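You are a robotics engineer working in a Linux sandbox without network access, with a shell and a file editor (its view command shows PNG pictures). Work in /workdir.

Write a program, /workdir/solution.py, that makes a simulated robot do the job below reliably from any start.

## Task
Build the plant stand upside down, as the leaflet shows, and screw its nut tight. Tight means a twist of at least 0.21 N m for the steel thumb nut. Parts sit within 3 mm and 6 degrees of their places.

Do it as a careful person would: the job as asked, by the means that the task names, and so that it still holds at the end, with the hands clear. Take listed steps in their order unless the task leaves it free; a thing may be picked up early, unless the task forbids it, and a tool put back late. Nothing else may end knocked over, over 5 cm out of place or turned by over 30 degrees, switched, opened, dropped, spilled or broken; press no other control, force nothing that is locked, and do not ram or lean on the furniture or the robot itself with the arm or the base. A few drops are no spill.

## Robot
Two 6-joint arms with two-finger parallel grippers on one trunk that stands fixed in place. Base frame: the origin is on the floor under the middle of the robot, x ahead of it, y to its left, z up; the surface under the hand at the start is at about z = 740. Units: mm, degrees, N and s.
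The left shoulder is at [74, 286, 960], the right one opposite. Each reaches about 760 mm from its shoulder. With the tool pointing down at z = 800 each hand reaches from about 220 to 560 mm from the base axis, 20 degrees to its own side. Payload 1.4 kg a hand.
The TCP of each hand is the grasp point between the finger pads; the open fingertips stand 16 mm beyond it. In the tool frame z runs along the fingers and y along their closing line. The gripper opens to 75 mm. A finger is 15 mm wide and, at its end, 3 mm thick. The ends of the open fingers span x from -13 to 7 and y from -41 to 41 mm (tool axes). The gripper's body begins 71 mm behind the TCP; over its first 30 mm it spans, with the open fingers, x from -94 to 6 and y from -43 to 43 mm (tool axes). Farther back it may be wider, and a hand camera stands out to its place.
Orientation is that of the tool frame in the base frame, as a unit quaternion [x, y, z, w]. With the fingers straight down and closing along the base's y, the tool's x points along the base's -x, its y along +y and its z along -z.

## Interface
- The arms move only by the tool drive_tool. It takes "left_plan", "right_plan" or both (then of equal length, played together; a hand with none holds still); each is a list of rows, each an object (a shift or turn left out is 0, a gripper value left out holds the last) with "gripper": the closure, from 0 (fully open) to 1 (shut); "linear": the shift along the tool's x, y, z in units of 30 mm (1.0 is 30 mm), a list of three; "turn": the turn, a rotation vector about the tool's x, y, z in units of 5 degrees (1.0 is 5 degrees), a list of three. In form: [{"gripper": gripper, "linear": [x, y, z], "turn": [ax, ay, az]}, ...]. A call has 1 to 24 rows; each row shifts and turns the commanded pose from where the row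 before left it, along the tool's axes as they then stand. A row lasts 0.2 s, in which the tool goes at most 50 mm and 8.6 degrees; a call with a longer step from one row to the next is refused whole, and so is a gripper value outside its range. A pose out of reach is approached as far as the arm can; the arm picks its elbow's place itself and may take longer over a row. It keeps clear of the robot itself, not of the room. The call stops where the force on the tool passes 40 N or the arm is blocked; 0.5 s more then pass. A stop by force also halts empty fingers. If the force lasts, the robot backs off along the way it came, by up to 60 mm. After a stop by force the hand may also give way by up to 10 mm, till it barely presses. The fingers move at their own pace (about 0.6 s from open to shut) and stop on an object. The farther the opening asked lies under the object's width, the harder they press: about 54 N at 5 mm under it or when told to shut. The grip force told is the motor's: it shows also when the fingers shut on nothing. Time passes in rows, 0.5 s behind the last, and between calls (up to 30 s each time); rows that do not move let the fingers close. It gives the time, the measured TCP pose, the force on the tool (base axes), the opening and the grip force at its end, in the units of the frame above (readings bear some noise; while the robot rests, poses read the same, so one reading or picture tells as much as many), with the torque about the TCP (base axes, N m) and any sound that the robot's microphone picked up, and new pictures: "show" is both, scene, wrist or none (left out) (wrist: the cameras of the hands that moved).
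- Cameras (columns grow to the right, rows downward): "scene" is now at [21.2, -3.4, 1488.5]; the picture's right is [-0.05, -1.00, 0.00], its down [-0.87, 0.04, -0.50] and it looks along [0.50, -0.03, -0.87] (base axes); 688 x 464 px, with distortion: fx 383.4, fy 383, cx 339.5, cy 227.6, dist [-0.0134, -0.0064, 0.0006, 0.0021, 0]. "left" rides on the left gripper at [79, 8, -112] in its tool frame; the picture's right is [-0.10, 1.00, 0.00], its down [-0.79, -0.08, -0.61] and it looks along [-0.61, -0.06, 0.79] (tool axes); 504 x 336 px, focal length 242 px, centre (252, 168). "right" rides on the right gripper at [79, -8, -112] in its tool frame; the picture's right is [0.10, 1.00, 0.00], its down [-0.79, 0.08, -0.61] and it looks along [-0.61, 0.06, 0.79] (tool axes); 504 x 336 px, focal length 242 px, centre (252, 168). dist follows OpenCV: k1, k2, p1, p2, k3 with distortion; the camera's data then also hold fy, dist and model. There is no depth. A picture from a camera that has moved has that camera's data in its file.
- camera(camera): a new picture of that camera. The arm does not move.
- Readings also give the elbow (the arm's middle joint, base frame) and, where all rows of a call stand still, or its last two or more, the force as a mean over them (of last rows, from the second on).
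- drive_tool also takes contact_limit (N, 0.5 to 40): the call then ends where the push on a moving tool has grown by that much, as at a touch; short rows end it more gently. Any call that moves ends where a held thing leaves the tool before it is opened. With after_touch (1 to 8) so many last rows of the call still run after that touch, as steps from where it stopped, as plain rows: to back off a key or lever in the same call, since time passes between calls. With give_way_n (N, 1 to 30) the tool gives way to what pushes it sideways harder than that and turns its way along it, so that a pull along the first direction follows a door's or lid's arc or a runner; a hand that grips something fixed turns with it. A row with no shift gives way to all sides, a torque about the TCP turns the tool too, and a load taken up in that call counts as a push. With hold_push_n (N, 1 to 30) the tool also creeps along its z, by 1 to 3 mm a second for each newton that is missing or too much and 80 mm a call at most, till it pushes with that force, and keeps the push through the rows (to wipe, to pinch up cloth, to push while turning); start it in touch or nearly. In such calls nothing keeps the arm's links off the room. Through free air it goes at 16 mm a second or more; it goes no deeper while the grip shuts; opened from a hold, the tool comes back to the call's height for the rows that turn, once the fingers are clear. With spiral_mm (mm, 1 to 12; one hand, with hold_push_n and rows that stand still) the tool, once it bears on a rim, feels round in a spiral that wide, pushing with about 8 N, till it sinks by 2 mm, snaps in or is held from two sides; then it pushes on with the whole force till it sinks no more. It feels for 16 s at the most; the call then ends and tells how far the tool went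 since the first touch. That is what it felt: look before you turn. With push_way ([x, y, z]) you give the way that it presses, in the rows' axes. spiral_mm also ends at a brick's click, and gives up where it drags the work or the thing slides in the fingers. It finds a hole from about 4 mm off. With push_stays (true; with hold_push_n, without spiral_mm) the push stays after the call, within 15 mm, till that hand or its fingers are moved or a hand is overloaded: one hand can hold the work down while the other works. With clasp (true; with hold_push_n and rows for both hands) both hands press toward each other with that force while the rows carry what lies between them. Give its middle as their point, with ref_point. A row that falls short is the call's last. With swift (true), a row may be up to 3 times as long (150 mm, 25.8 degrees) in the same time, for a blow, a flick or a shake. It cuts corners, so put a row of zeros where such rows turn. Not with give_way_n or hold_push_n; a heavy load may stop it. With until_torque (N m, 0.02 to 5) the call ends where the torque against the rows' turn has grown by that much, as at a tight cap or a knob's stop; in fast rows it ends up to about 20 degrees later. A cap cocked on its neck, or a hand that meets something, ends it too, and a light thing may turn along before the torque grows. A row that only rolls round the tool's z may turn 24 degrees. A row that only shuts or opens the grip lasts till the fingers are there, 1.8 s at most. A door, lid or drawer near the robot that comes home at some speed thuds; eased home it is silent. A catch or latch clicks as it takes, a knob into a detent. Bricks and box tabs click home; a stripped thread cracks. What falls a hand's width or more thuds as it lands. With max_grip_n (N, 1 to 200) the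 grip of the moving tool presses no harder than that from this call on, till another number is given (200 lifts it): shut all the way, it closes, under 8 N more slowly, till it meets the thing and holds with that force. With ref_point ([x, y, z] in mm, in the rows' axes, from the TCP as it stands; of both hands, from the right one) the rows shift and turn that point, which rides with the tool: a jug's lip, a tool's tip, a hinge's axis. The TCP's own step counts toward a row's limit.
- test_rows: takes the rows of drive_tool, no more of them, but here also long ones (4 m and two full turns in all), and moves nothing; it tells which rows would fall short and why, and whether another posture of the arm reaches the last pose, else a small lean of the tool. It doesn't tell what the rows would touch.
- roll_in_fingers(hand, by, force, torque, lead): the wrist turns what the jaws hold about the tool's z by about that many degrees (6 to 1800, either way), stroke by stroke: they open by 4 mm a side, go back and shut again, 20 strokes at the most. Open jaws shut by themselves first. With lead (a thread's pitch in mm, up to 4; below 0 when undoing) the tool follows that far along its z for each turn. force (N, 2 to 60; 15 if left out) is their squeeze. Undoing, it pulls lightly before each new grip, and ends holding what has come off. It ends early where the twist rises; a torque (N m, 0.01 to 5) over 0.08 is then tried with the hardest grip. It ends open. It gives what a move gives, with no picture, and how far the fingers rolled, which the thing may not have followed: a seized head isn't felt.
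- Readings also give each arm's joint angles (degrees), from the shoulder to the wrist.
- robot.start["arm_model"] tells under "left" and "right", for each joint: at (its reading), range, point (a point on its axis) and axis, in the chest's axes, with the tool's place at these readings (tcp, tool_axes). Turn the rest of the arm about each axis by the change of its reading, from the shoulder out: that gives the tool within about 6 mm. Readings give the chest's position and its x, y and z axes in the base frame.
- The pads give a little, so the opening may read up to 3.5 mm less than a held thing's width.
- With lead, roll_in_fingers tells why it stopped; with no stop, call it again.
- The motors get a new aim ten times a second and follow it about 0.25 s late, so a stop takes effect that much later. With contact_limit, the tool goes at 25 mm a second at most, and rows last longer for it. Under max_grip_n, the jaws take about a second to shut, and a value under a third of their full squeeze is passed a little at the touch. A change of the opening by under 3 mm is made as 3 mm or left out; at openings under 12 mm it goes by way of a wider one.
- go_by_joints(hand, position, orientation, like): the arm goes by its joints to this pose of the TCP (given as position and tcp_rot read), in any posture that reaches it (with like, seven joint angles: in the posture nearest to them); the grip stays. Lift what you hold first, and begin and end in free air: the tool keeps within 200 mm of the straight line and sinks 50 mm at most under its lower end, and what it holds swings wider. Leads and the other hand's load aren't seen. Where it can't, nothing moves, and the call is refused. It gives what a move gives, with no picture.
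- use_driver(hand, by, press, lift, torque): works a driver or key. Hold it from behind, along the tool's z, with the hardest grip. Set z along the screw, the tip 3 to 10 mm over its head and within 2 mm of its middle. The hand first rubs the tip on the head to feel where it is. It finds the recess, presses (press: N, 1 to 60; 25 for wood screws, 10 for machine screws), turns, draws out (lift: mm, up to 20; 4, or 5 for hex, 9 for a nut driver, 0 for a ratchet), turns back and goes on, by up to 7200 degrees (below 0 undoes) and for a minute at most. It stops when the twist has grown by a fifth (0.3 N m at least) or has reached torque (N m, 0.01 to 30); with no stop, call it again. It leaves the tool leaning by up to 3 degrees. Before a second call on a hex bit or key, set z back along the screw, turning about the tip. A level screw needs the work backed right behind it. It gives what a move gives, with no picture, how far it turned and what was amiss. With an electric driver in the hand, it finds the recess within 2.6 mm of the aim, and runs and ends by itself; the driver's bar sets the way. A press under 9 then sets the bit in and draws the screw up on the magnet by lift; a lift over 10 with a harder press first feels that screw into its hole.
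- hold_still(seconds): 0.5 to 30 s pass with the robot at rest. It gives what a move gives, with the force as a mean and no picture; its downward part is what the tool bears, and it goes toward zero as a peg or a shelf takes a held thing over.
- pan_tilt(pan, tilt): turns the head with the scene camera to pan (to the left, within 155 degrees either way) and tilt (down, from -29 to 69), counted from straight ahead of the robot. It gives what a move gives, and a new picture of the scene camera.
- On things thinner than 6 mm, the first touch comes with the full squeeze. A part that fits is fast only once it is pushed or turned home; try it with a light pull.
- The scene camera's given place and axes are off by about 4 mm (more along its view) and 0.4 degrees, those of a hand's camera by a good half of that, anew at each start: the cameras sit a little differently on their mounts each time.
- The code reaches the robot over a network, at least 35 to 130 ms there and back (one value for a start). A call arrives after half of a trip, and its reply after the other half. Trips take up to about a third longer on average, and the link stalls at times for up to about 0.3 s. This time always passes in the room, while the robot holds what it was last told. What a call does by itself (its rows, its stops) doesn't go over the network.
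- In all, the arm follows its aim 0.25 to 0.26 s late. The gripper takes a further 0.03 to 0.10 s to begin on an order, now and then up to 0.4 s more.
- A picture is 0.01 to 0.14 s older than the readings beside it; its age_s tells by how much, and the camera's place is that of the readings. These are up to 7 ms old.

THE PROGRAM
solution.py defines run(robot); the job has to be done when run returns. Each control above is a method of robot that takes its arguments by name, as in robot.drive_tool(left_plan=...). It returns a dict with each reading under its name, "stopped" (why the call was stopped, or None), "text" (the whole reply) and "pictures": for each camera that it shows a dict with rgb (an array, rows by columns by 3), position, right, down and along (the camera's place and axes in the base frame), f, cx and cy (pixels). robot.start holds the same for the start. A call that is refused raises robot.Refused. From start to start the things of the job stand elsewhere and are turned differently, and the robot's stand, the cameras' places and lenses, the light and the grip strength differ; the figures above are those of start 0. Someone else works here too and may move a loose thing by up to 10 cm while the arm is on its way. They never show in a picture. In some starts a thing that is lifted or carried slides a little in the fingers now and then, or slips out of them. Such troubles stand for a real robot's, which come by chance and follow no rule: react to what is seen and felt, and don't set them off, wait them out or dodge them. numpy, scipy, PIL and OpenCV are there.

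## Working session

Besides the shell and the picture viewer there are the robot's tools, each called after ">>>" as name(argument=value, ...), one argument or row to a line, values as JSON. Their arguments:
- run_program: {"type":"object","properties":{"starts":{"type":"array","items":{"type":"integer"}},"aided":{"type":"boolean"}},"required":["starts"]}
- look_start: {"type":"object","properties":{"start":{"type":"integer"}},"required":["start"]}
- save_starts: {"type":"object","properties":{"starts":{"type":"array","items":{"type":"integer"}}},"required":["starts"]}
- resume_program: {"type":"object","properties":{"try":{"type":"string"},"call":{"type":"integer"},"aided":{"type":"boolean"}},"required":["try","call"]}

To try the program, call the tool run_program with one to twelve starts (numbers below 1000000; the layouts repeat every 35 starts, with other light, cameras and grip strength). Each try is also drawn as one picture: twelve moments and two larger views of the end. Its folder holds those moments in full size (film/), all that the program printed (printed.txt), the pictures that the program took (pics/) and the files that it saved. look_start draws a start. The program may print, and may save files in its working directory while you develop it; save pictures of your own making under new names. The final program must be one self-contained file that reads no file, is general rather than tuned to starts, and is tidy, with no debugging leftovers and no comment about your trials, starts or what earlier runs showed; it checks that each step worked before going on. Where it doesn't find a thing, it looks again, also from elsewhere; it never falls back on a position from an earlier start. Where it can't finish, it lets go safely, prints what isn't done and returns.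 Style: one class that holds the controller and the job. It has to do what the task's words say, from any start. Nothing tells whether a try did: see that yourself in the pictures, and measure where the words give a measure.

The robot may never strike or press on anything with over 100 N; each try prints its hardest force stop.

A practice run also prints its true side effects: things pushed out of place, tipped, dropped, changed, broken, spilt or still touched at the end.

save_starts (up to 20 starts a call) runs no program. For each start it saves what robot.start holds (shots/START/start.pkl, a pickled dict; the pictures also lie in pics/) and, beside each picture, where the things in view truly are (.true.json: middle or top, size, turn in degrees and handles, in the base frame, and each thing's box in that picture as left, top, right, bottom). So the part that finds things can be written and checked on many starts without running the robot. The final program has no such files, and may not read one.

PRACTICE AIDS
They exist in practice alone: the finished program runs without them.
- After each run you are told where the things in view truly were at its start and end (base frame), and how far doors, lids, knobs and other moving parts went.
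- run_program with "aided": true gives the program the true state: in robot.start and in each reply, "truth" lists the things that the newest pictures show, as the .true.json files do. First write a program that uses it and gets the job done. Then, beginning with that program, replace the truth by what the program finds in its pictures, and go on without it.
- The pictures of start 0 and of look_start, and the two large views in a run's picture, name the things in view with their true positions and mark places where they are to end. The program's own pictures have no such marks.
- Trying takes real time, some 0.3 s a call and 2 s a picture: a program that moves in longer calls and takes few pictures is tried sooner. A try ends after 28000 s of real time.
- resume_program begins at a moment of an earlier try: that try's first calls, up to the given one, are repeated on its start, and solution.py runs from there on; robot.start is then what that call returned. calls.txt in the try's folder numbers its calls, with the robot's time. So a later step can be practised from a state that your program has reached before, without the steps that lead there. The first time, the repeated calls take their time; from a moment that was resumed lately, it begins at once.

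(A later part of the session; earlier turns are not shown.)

```bash
cd /workdir; wc -l p/*.py solution.py; cat mk.sh; cat dev.py; cat runs/011_start43/log.txt | head -50; ls runs/011_start43 runs/011_start43/*
```

```text
   199 p/10_geometry.py
   195 p/20_shapes.py
    54 p/25_hand.py
   155 p/30_vision.py
   115 p/35_colour.py
    66 p/37_grasps.py
   156 p/40_state.py
   216 p/50_seeing.py
   199 p/60_moving.py
   121 p/70_planning.py
   262 p/80_job.py
     3 p/90_run.py
  1807 solution.py
  3548 total
#!/bin/bash
# mk.sh [resume.pkl|-] [stop tag|-] [extra file]: development build of solution.py
cd /workdir; r=${1:--}; t=${2:--}
(cat p/[1-8]*.py; echo; [ $r = - ] && echo "RESUME=None" || echo "RESUME='/workdir/$r'"; echo "STOP='$t'"; cat dev.py $3) > solution.py
python -m pyflakes solution.py 2>/dev/null; python -c "import ast;ast.parse(open('solution.py').read())"
[ $r = - ] || python -c "import pickle;print('call',pickle.load(open('$r','rb'))[0])"

# ======== development wrapper
import os, pickle, time, traceback, sys
sys.path.insert(0,'/workdir')
np.set_printoptions(precision=1,suppress=True,linewidth=200)
LOG=open('log.txt','w',buffering=1)
class Counted:
    def __init__(s,robot): s.r=robot; s.start=robot.start; s.n=0; s.Refused=robot.Refused; s.clock=0
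    def __getattr__(s,k):
        def f(**a):
            s.n+=1; r=getattr(s.r,k)(**a); s.clock=r.get('clock',s.clock)
            t=[l for l in r.get('text','').split('\n') if l and not any(l.startswith(p) for p in('clock','left_','right_','chest','head','right joints','left joints'))]
            if k!='camera' and t: LOG.write(f'   [{s.n}] {k}: {" | ".join(t)[:330]}\n')
            return r
        return f
def tw(T): return twist(T)*[1,1,1,57.3,57.3,57.3]
class Dev(StandBuilder):
    def say(s,*a): LOG.write(f'[{s.robot.n} {s.robot.clock:.0f}s] '+' '.join(str(x) for x in a)+'\n')
    def dump(s): return {k:v for k,v in s.__dict__.items() if k not in('robot','reply')}|{'reply':{k:v for k,v in s.reply.items() if k!='pictures'}}
    def mark(s,tag):
        os.makedirs('st',exist_ok=True); pickle.dump((s.robot.n,s.dump()),open(f'st/{tag}.pkl','wb')); s.say('MARK',tag)
        if tag==STOP: raise KeyboardInterrupt
    def note(s,camera,picture):
        p=super().note(camera,picture); os.makedirs('pk',exist_ok=True)
        pickle.dump((s.dump(),p),open(f'pk/{s.robot.n:03d}.pkl','wb')); return p
    def fit(s,picture,name):
        f=super().fit(picture,name)
        if f and f['length']>=12: picture.setdefault('notes',[]).append(f"{name}:{f['support']:.2f}/{f['length']:.0f}/{f['surprise']:.0f}")
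        return f
    def shot(s,p,suffix=''):
        v=inv(s.eye(p['camera'])); im=cv2.resize((255*(p['rgb'][:,:,::-1]/255.)**.8).astype(np.uint8),None,fx=2,fy=2,interpolation=cv2.INTER_CUBIC)
        for n in s.local:
            for u,w in outline(p,MESH[kind_of(n)],v@s.pose(n),s.screen(p,[n]),4)['pixels']: cv2.circle(im,(int((u+.5)*32-8),int((w+.5)*32-8)),12,(0,0,255) if n in s.missed else (255,0,255),-1,cv2.LINE_AA,4)
        os.makedirs('ov',exist_ok=True); cv2.imwrite(f'ov/{s.robot.n:03d}.jpg',im,[1,88])
    def take_in(s,p,leave_out=()):
        super().take_in(p,leave_out); s.shot(p); h=p['camera']
        s.say('look',h,f'doubt {s.doubt(h):.1f}' if h in SIDE else '',' '.join(p.pop('notes',[])),'MISSED '+','.join(s.missed) if s.missed else ''); return p
    def find(s,p,name):
        ok=super().find(p,name); s.shot(p)
        s.say('find',name,ok,*((s.pose(name)[:3,3],f'yaw {heading(s.pose(name)):.0f} tilt {tilt(s.pose(name)):.0f}') if ok else ()),' '.join(p.pop('notes',[]))); return ok
    def travel(s,h,T):
        ok=super().travel(h,T)
        if not ok: s.say('TRAVEL FAILED',h,T[:3,3])
        return ok
    def take(s,name,h,G,w):
        s.say('take',name,h,f'lean {180-tilt(G):.0f}',G[:3,3]); ok=super().take(name,h,G,w); s.say(' took',ok,f'gap {s.opening(h)}',tw(inv(G)@inv(s.local[name])) if ok else ''); return ok
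    def move_stand(s,T):
        s.say('move stand',s.pose('top')[:3,3],f"{heading(s.pose('top')):.0f} ->",T[:3,3],f'{heading(T):.0f}'); super().move_stand(T); s.say(' stand at',s.pose('top')[:3,3],f"{heading(s.pose('top')):.0f}")
    def enter(s,name,seat,gate,*a):
        s.trace=(name,seat,gate); ok=super().enter(name,seat,gate,*a); s.say('enter',name,ok); return ok
    def let_go(s,*a): s.trace=None; return super().let_go(*a)
    def send(s,h,rows,travel,**k):
        ok=super().send(h,rows,travel,**k)
        if getattr(s,'trace',None) and s.parent[s.trace[0]]==h:
            name,seat,gate=s.trace; at=inv(s.pose(SEATS[kind_of(name)][0])@seat@shift(z=gate))
            s.say('   at',tw(at@s.pose(name)),'want',tw(at@s.goal(h)@s.local[name])[:3],'F',np.array(s.reply[h+'_ft_force']).round(0))
        return ok
def run(robot):
    b=Dev(Counted(robot))
    if RESUME: n,d=pickle.load(open(RESUME,'rb')); b.__dict__.update(d); b.robot.n=n; b.trace=None
    t=time.time()
    try: MAIN(b)
    except KeyboardInterrupt: pass
    except Exception: LOG.write(traceback.format_exc()); print(traceback.format_exc()[-500:])
    b.say('END',b.fitted); print('fitted',b.fitted,f'real {time.time()-t:.0f}s cpu {time.process_time():.0f}s')
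def MAIN(b): b.build()
[0 0s] find top True [481.5 -12.5 752.5] yaw 90 tilt 0 board:0.80/138/2 top:0.75/205/0
[0 0s] TRAVEL FAILED left [ 247.1  494.7 1010. ]
[0 0s] TRAVEL FAILED right [ 241.1 -500.2 1010. ]
[1 2s] look scene  board:0.81/138/0 rack:0.81/125/0 socket:0.84/116/0 leg1:0.73/17/0 leg2:0.59/12/0 leg4:0.62/27/0 
[1 2s] find top True [481.7 -13.  752.5] yaw 90 tilt 0 top:0.75/205/0
[1 2s] find cleat True [335.9  59.7 752.6] yaw 112 tilt 0 cleat:0.80/99/0
[1 2s] find pillar True [492.  350.2 765.6] yaw -125 tilt 95 pillar:0.76/111/1
[1 2s] find plate True [547.5 140.4 752.5] yaw -0 tilt 0 plate:0.88/49/0
[1 2s] find nut True [570.2 371.4 752.4] yaw 0 tilt 0 nut:0.71/19/0
Traceback (most recent call last):
  File "solution.py", line 1803, in run
    try: MAIN(b)
         ~~~~^^^
  File "solution.py", line 1807, in MAIN
    def MAIN(b): b.build()
                 ~~~~~~~^^
  File "solution.py", line 1733, in build
    self.begin()
    ~~~~~~~~~~^^
  File "solution.py", line 1510, in begin
    self.calibrate(hand)
    ~~~~~~~~~~~~~~^^^^^^
  File "solution.py", line 1523, in calibrate
    raise RuntimeError(f'the {hand} camera does not make out the board')
RuntimeError: the left camera does not make out the board
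[1 2s] END []
runs/011_start43/calls.txt
runs/011_start43/film.png
runs/011_start43/log.txt
runs/011_start43/printed.txt
runs/011_start43/solution.py

runs/011_start43:
calls.txt
film
film.png
log.txt
ov
pics
pk
printed.txt
solution.py

runs/011_start43/film:
00_0s.png
01_0s.png
02_0s.png
03_2s.png
04_2s.png
05_2s.png
06_2s.png
07_2s.png
08_2s.png
09_2s.png
10_2s.png
11_2s.png

runs/011_start43/ov:
000.jpg
001.jpg

runs/011_start43/pics:
000_left.json
000_left.png
000_right.json
000_right.png
000_scene.json
000_scene.png
001_scene.json
001_scene.png

runs/011_start43/pk:
000.pkl
001.pkl
```

```bash
cd /workdir; cat p/10_geometry.py p/20_shapes.py p/25_hand.py
```

```text
"""Builds the plant stand upside down and screws its nut tight.

The parts are found by colour and measured by fitting their outlines to the edges in the pictures.
One Kalman filter holds the parts' places together with the errors of the arms and the cameras.
Poses are 4 x 4 matrices in mm. Angles are degrees, except in twists (shift, then rotation vector).
"""
import heapq

import cv2
import numpy as np
from scipy.spatial.transform import Rotation


# ---------------------------------------------------------------- poses

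def unit(v):
    v = np.asarray(v, float)
    return v / (np.linalg.norm(v, axis=-1, keepdims=True) + 1e-12)


def identity(shape=()):
    return np.broadcast_to(np.eye(4), shape + (4, 4)).copy()


def shift(x=0.0, y=0.0, z=0.0):
    T = identity(np.broadcast(x, y, z).shape)
    T[..., 0, 3], T[..., 1, 3], T[..., 2, 3] = x, y, z
    return T


def turn(axis, angle):
    angle = np.radians(angle)
    i, j = (axis + 1) % 3, (axis + 2) % 3
    T = identity(np.shape(angle))
    T[..., i, i] = T[..., j, j] = np.cos(angle)
    T[..., j, i], T[..., i, j] = np.sin(angle), -np.sin(angle)
    return T


def rx(angle):
    return turn(0, angle)


def ry(angle):
    return turn(1, angle)


def rz(angle):
    return turn(2, angle)


def frame(rotation, position=(0, 0, 0)):
    T = np.eye(4)
    T[:3, :3], T[:3, 3] = rotation, position
    return T


def inv(T):
    return np.linalg.inv(T)


def apply(T, points):
    """The points as moved by a pose, or by each pose of a stack."""
    points = np.asarray(points, float)
    return points @ np.swapaxes(T[..., :3, :3], -1, -2) + (T[:3, 3] if T.ndim == 2 else T[..., None, :3, 3])


def motion(step):
    return frame(cv2.Rodrigues(np.asarray(step[3:], float))[0], step[:3])


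def twist(T):
    return np.r_[T[:3, 3], Rotation.from_matrix(T[:3, :3]).as_rotvec()]


def adjoint(T):
    """Carries a twist from the axes of T to the axes that T is given in."""
    R = T[:3, :3]
    return np.block([[R, np.cross(T[:3, 3], R.T).T], [np.zeros((3, 3)), R]])


def spread(mm, degrees):
    """The covariance of a twist with these standard deviations (one for all three axes, or one each)."""
    return np.diag(np.r_[np.broadcast_to(mm, 3), np.radians(np.broadcast_to(degrees, 3))] ** 2)


def turned(T, covariance):
    """A covariance given along the outer axes, as seen along the axes of T."""
    R = np.kron(np.eye(2), T[:3, :3])
    return R.T @ covariance @ R


def heading(T):
    return np.degrees(np.arctan2(T[..., 1, 0], T[..., 0, 0]))


def tilt(T):
    return np.degrees(np.arccos(np.clip(T[..., 2, 2], -1, 1)))


def angle_of(T):
    return np.degrees(np.arccos(np.clip((np.trace(T, axis1=-2, axis2=-1) - 2) / 2, -1, 1)))


def wrap(angle, period=360):
    return (angle + period / 2) % period - period / 2


def grid(*axes):
    return [a.ravel() for a in np.meshgrid(*axes, indexing='ij')]


def between(A, B, mm, degrees):
    """Poses on the straight way from A (left out) to B, in steps no longer than given."""
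    step = twist(inv(A) @ B)
    count = int(max(np.linalg.norm(step[:3]) / mm, np.degrees(np.linalg.norm(step[3:])) / degrees)) + 1
    return np.array([A @ motion(step * i / count) for i in range(1, count + 1)])


# ---------------------------------------------------------------- arms

SIDE = {'left': 1.0, 'right': -1.0}
OTHER = {'left': 'right', 'right': 'left'}
DOWN = ry(180)
JOINT_RANGE = np.array([[-148, -88, 25, -88, 2, -118], [173, 118, 175, 88, 178, 118]])
JOINT_PLAY = np.array([0.13, 0, 0, 0, 0.08, 0])
JOINT_DRAG = np.array([0.13, 0.2, 0.2, 0.18, 0.17, 0.17])
MOUNT = {'left': shift(79.5, 7.8, -112.85) @ rz(95.6) @ rx(-37.74),
         'right': shift(79.55, -7.8, -111.2) @ rz(84.43) @ rx(-37.74)}


def shoulder(hand):
    return shift(60, 300 * SIDE[hand], 960)


def links(hand, q):
    """The frames behind the six joints and the tool's frame, for joint angles or a stack of them."""
    s = SIDE[hand]
    q = np.moveaxis(np.asarray(q, float), -1, 0)
    steps = [shoulder(hand) @ rz(-s * q[0]), shift(20) @ ry(q[1]), shift(z=264) @ ry(q[2]),
             shift(-60, 0, 245) @ ry(q[3]), shift(z=74) @ rx(-s * q[4]), ry(q[5]),
             shift(44, -166.3 * s) @ rx(90 * s)]
    for i in range(1, 7):
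        steps[i] = steps[i - 1] @ steps[i]
    return steps


def screws(hand, q):
    """The twist of the tool, in base axes, for a degree at each joint."""
    s = SIDE[hand]
    axes = [(0, 0, -s), (0, 1, 0), (0, 1, 0), (0, 1, 0), (-s, 0, 0), (0, 1, 0)]
    return np.radians([adjoint(T)[:, 3:] @ axis for T, axis in zip(links(hand, q), axes)]).T


def levers(hand, q):
    """How far the hand stands out from each joint that its weight bends, as a share of the reach."""
    frames = links(hand, q)
    middle = (frames[6] @ shift(-44, 0, -100))[..., :3, 3]
    result = np.zeros(np.shape(q))
    for i in (1, 2, 3):
        result[..., i] = ((middle - frames[i][..., :3, 3]) * frames[0][..., :3, 0]).sum(-1) / 500
    return result


def joints_for(hand, T):
    """The joint angles for a tool pose or a stack of them. Out of reach, the elbow comes out straight."""
    s = SIDE[hand]
    x, z = T[..., :3, 0], T[..., :3, 2]
    wrist = T[..., :3, 3] - 166.3 * z - 44 * x - shoulder(hand)[:3, 3]
    bearing = np.arctan2(wrist[..., 1], wrist[..., 0])
    plane = rz(np.degrees(bearing))
    outward, across = plane[..., :3, 0], plane[..., :3, 1]
    pitch = (np.arctan2((z * outward).sum(-1), z[..., 2]) + np.pi / 4) % (2 * np.pi) - np.pi / 4
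    q5 = np.arccos(np.clip(-s * (z * across).sum(-1), -1, 1))
    r = np.hypot(wrist[..., 0], wrist[..., 1]) - 20 - 74 * np.sin(pitch)
    h = wrist[..., 2] - 74 * np.cos(pitch)
    upper, fore = 264.0, np.hypot(60, 245)
    bend = np.arccos(np.clip((r * r + h * h - upper ** 2 - fore ** 2) / (2 * upper * fore), -1, 1))
    q2 = np.arctan2(r, h) - np.arctan2(fore * np.sin(bend), upper + fore * np.cos(bend))
    q3 = bend + np.arctan2(60, 245)
    plain = (plane @ ry(np.degrees(pitch)))[..., :3, 0]
    q6 = -s * np.arctan2((np.cross(plain, x) * z).sum(-1), (plain * x).sum(-1))
    return np.degrees(np.stack([-s * bearing, q2, q3, pitch - q2 - q3, q5, q6], -1))


def joint_room(q):
    """Degrees left to the nearest end of a joint's range."""
    return np.minimum(q - JOINT_RANGE[0], JOINT_RANGE[1] - q).min(-1)


def tool_reading(reply, hand):
    return frame(Rotation.from_quat(reply[hand + '_tcp_rot']).as_matrix(), reply[hand + '_position'])


def camera_reading(picture):
    axes = np.array([picture['right'], picture['down'], picture['along']], float).T
    return frame(Rotation.from_matrix(axes).as_matrix(), picture['position'])


# ---------------------------------------------------------------- shapes
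# A mesh holds edges, the normals of the two faces at each edge, and triangles.
# A solid is a box with rounded upright edges: its pose, its half sizes and the rounding.

def loft(rings):
    """A closed mesh through rings of equally many points."""
    V = np.asarray(rings, float)
    following = np.roll(V, -1, 1)
    caps = [-np.cross(V[0], following[0]).sum(0), np.cross(V[-1], following[-1]).sum(0)]
    if caps[1] @ (V[-1] - V[-2]).mean(0) < caps[0] @ (V[1] - V[0]).mean(0):
        return loft(V[:, ::-1])

    def capped(middle, first, last):
        return np.concatenate([np.broadcast_to(first, V[:1].shape), middle, np.broadcast_to(last, V[:1].shape)])

    def rows(*sets):
        return np.concatenate([np.stack(s, 2).reshape(-1, len(s), 3) for s in sets])

    N = unit(capped(np.cross(following[1:] - V[:-1], V[1:] - following[:-1]), *caps))
    W = capped(V, V[0].mean(0), V[-1].mean(0))
    X = np.roll(W, -1, 1)
    return {'edges': rows((V, following), (V[:-1], V[1:])),
            'normals': rows((N[:-1], N[1:]), (np.roll(N[1:-1], 1, 1), N[1:-1])),
            'faces': rows((W[1:-1], X[1:-1], X[2:]), (W[:-2], X[1:-1], W[1:-1]))}


def ring(radius, z, count=12, x=0.0):
    a = np.arange(count) * 2 * np.pi / count
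    radius *= 1 + (np.pi / count) ** 2 / 3
    return np.c_[x + radius * np.cos(a), radius * np.sin(a), np.full(count, z)]


def rectangle(x0, x1, y0, y1, z):
    return np.array([[x1, y1, z], [x0, y1, z], [x0, y0, z], [x1, y0, z]], float)


def square(half, z):
    return rectangle(-half, half, -half, half, z)


def lathe(profile, count=24, x=0.0):
    return loft([ring(radius, z, count, x) for radius, z in profile])


def box(x0, x1, y0, y1, z0, z1):
    return loft([rectangle(x0, x1, y0, y1, z) for z in (z0, z1)])


def rim(points, normal, closed=True):
    """The rim of a hole in a face with this normal."""
    edges = np.stack([points, np.roll(points, -1, 0)], 1).astype(float)[:None if closed else -1]
    return {'edges': edges, 'normals': np.tile([normal, np.zeros(3)], (len(edges), 1, 1)),
            'faces': np.zeros((0, 3, 3))}


def join(*meshes):
    return {key: np.concatenate([mesh[key] for mesh in meshes]) for key in meshes[0]}


def placed(T, mesh):
    return {'edges': apply(T, mesh['edges']), 'normals': mesh['normals'] @ T[:3, :3].T,
            'faces': apply(T, mesh['faces'])}


def skin(mesh, spacing):
    """Points about this far apart all over a mesh, its corners first."""
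    weights = np.array([(i, j, 14 - i - j) for i in range(15) for j in range(15 - i)]) / 14
    points = np.concatenate([mesh['faces'].reshape(-1, 3), (weights @ mesh['faces']).reshape(-1, 3)])
    return points[np.unique(np.round(points / spacing), axis=0, return_index=True)[1]]


def block(x0, x1, y0, y1, z0, z1, rounding=0.0, pose=np.eye(4)):
    return (pose @ shift((x0 + x1) / 2, (y0 + y1) / 2, (z0 + z1) / 2),
            np.array([x1 - x0, y1 - y0, z1 - z0]) / 2, rounding)


def post(radius, z0, z1, x=0.0, pose=np.eye(4)):
    return block(x - radius, x + radius, -radius, radius, z0, z1, radius, pose)


def corners(solid):
    """The lower and the upper ring of a solid."""
    pose, half, rounding = solid
    angle = np.radians(np.arange(16) * 22.5 + 11.25 if rounding else np.arange(4) * 90 + 45)
    around = np.c_[np.cos(angle), np.sin(angle)]
    around = np.sign(around) * (half[:2] - rounding) + around * rounding
    return apply(pose, [np.c_[around, np.full(len(around), z)] for z in (-half[2], half[2])])


def distance(points, solids, far=60.0):
    """The signed distance of each point from the nearest solid, or far if that is less."""
    result = np.full(len(points), far)
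    x, y, z = np.ascontiguousarray(points.T)
    for pose, half, rounding in solids:
        (cx, cy, cz), (ex, ey, ez) = pose[:3, 3], np.abs(pose[:3, :3]) @ half + far
        near = np.flatnonzero(np.abs(z - cz) < ez)
        near = near[(np.abs(x[near] - cx) < ex) & (np.abs(y[near] - cy) < ey)]
        out = np.abs((points[near] - pose[:3, 3]) @ pose[:3, :3]) - half + [rounding, rounding, 0]
        side = signed_length(out[:, 0], out[:, 1]) - rounding
        result[near] = np.minimum(result[near], signed_length(side, out[:, 2]))
    return result


def signed_length(a, b):
    return np.hypot(np.maximum(a, 0), np.maximum(b, 0)) + np.minimum(np.maximum(a, b), 0)


# ---------------------------------------------------------------- the kit
# Each thing's frame lies in the middle of its underside. A leg's lies at the foot of its dovetail's
# neck, with x along the leg. The board's lies on its upper face, with x away from the robot.

UP = np.array([0.0, 0.0, 1.0])
BOARD_THICKNESS = 12.0
ROD_TIP = 173.0
LEG_LOWER = [(0, 0.1), (8.7, 2.4), (17.6, 4.0), (26.8, 7.8), (35.0, 15.1), (44.2, 24.6), (52.6, 38.8),
             (59.8, 54.1), (65.7, 68.8), (73.8, 80.4), (82.8, 88.2), (87.3, 97.0)]
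LEG_UPPER = [(0, 39.0), (6.0, 39.4), (12.1, 39.3), (18.4, 40.0), (24.6, 43.2), (32.4, 49.8), (38.9, 59.4),
             (45.6, 70.6), (51.4, 82.4), (57.8, 90.2), (64.1, 97.4), (74.0, 97.2)]


def pillar_mesh():
    def around(points, z):
        return np.concatenate([apply(rz(90 * k), [(x, y, z) for x, y in points]) for k in range(4)])

    side = [(24, -12.1), (24, -3.6), (14, -6.8), (14, 6.8), (24, 3.6), (24, 12.1)]
    head = loft([around([side[0], side[-1]], z) for z in (81, 127)])
    below = head['edges'][:, :, 2].min(1) < 126
    head['edges'], head['normals'] = head['edges'][below], head['normals'][below]
    slot = rim([(24, -3.6, 127), (24, -3.6, 87), (24, 3.6, 87), (24, 3.6, 127)], (1, 0, 0), closed=False)
    return join(head, rim(around(side, 127), UP), *[placed(rz(90 * k), slot) for k in range(4)],
                rim(ring(4.3, 127), UP), rim(ring(4.3, 0), -UP), box(-11, 11, -11, 11, 0, 16),
                lathe([(19.9, 16), (19.9, 21.8), (13.6, 26.6), (14, 40), (17.5, 52), (19, 64), (13.6, 81)]))


def leg_mesh():
    body = loft([[(a, -7, b), (a, 7, b), (c, 7, d), (c, -7, d)] for (a, b), (c, d) in zip(LEG_LOWER, LEG_UPPER)])
    return join(body, loft([[(0, -3.5, z), (0, 3.5, z), (-11.3, 6.9, z), (-11.3, -6.9, z)] for z in (0, 39.3)]))


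def leg_solids():
    solids = [block(-11.3, 0, -7, 7, 0, 39.3)]
    for i in range(0, 11, 2):
        (x, z), (a, b), angle = cv2.minAreaRect(np.float32(LEG_LOWER[i:i + 3] + LEG_UPPER[i:i + 3]))
        solids.append(block(-a / 2, a / 2, -7, 7, -b / 2, b / 2, pose=shift(x, 0, z) @ ry(-angle)))
    return solids


def board_mesh():
    ends = rectangle(-160, 160, -400, 400, 0)
    border = np.concatenate([np.linspace(ends[i - 1], ends[i], 10, endpoint=False) for i in range(4)])
    return loft([border - BOARD_THICKNESS * UP, border])


MESH = {
    'top': join(lathe([(83.2, 0), (86.7, 3.9), (86.7, 8.8), (80.5, 15.8)], 72), lathe([(3.8, 15.8), (3.8, ROD_TIP)], 12),
                *[lathe([(3.75, 15.8), (3.75, 26), (2.9, 29)], 12, x) for x in (-48, 48)]),
    'cleat': join(box(-65, 65, -22, 22, 0, 18),
                  *[rim(hole, UP * way) for z, way in ((18, 1), (0, -1))
                    for hole in (square(12.15, z), ring(4.15, z, x=48), ring(4.15, z, x=-48))]),
    'pillar': pillar_mesh(),
    'leg': leg_mesh(),
    'plate': join(lathe([(30, 0), (30, 2.9)], 40), lathe([(10.45, 2.9), (10.45, 12)]), rim(ring(4, 12), UP),
                  rim(ring(4, 0), -UP)),
    'nut': join(lathe([(14.85, 0), (14.85, 17)], 32), rim(ring(3.6, 17), UP), rim(ring(3.6, 0), -UP)),
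    'board': board_mesh(),
    'rack': join(box(-43, 43, -117, 117, 0, 3.7), box(-39, -14.8, -114, 114, 3.7, 32),
                 box(18.9, 27.5, -114, 114, 3.7, 21.4)),
    'socket': join(box(-45, 45, -45, 45, 0, 4), box(-30, 30, -30, 30, 4, 22), rim(square(12.7, 22), UP)),
}
SOLIDS = {
    'top': [post(86.7, 0, 16), post(3.8, 16, ROD_TIP), post(3.8, 16, 29, 48), post(3.8, 16, 29, -48)],
    'cleat': [block(-65, 65, -22, 22, 0, 18)],
    'pillar': [block(-11, 11, -11, 11, 0, 16), post(19.9, 16, 24), post(14.5, 24, 45), post(18, 45, 81),
               block(-24, 24, -24, 24, 81, 127, 20)],
    'leg': leg_solids(),
    'plate': [post(30, 0, 2.9), post(10.45, 2.9, 12)],
    'nut': [post(14.85, 0, 17)],
    'board': [block(-160, 160, -400, 400, -BOARD_THICKNESS, 0)],
    'rack': [block(-43, 43, -117, 117, 0, 3.7), block(-39, -14.8, -114, 114, 0, 32),
             block(18.9, 27.5, -114, 114, 0, 21.4)],
    'socket': [block(-45, 45, -45, 45, 0, 4), block(-30, 30, -30, 30, 0, 22)],
}
SKIN = {kind: skin(mesh, 8) for kind, mesh in MESH.items()}
LEGS = ['leg1', 'leg2', 'leg3', 'leg4']
PARTS = ['top', 'cleat', 'pillar', *LEGS, 'plate', 'nut']
HOLDERS = {'rack': shift(-1, -254), 'socket': shift(80, 290)}
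IN_RACK = {leg: shift(-14.3, 84 - 56 * i, 9.5) @ ry(0.7) for i, leg in enumerate(LEGS)}
TABLE = block(-900, 900, -1200, 1200, -100, -BOARD_THICKNESS)
LEAFLET = block(0, 150, -340, 340, 0, 290, pose=shift(192, 0, -BOARD_THICKNESS) @ ry(12))


def kind_of(name):
    return name.rstrip('1234')


# ---------------------------------------------------------------- the robot's body
# A finger's sections, from its tip to its root: z, the two ends in x, and the inner and outer face in y.

FINGER = np.array([(14.5, -5.3, 6.3, 0, 2.4), (1.6, -16.3, 6.3, -0.15, 4.6), (-13.4, -29.8, 6.3, 0.7, 7.5),
                   (-33.4, -47.9, 6.3, 2, 16.1), (-56.4, -86, 6.3, 3.4, 25.5)])
FINGER_BULK = np.array([(16, -11, 7, 0, 3.5), (1.6, -18, 7.3, 0, 5.6), (-13.4, -31, 7.5, 0, 8.7),
                        (-33.4, -50, 7.5, 0, 17.5), (-56.4, -90, 7.5, 0, 27), (-70, -90, 7.5, 0, 28)])
FULL_OPENING = 75.0
PALM = block(-94, 8, -50, 50, -100, -57)
MOTOR = post(33, -200, -100, -44)
STALK = block(-15, 85, -10, 10, -140, -122)
ARM_SOLIDS = {1: post(48, -45, 305), 2: block(-98, 35, -42, 42, -35, 275, 35), 3: post(42, -35, 112)}
ARM_BALLS = [(1, 50, [(0, 0, 130), (0, 0, 200), (0, 0, 264)]),
             (2, 48, [(-45, 0, 30), (-60, 0, 85), (-60, 0, 140), (-60, 0, 195), (-60, 0, 245)]),
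             (3, 45, [(0, 0, 37), (0, 0, 74)])]
TRUNK = [block(-200, 130, -385, 385, 865, 905), block(-120, 40, -60, 60, 905, 1560),
         *[post(55, -60, 45, pose=shoulder(hand)) for hand in SIDE]]


def finger_mesh(opening, side, sections):
    return loft([rectangle(x0, x1, side * (opening / 2 + inner), side * (opening / 2 + outer), z)
                 for z, x0, x1, inner, outer in sections])


def fingers_mesh(opening, sections):
    return join(finger_mesh(opening, 1, sections), finger_mesh(opening, -1, sections))


def lens_solid(hand):
    return block(-14, 14, -14, 14, -24, 2, pose=MOUNT[hand])


def finger_solids(opening):
    return [block(root[1], root[2], *sorted((s * opening / 2, s * (opening / 2 + root[4]))), root[0], tip[0])
            for tip, root in zip(FINGER_BULK, FINGER_BULK[1:]) for s in (1, -1)]


def moved_solids(T, solids):
    return [(T @ pose, half, rounding) for pose, half, rounding in solids]


def faces_of(solids):
    return np.concatenate([loft(corners(solid))['faces'] for solid in solids])


FINGER_SKIN = np.r_[rectangle(-11, 7, 0, 3.5, 16), skin(finger_mesh(0, 1, FINGER_BULK), 8)]
BODY_SKIN = {hand: skin({'faces': faces_of([PALM, MOTOR, STALK, lens_solid(hand)])}, 13) for hand in SIDE}


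def hand_skin(hand, opening):
    finger = FINGER_SKIN + [0, opening / 2, 0]
    return np.r_[finger, finger * [1, -1, 1], BODY_SKIN[hand]]
```

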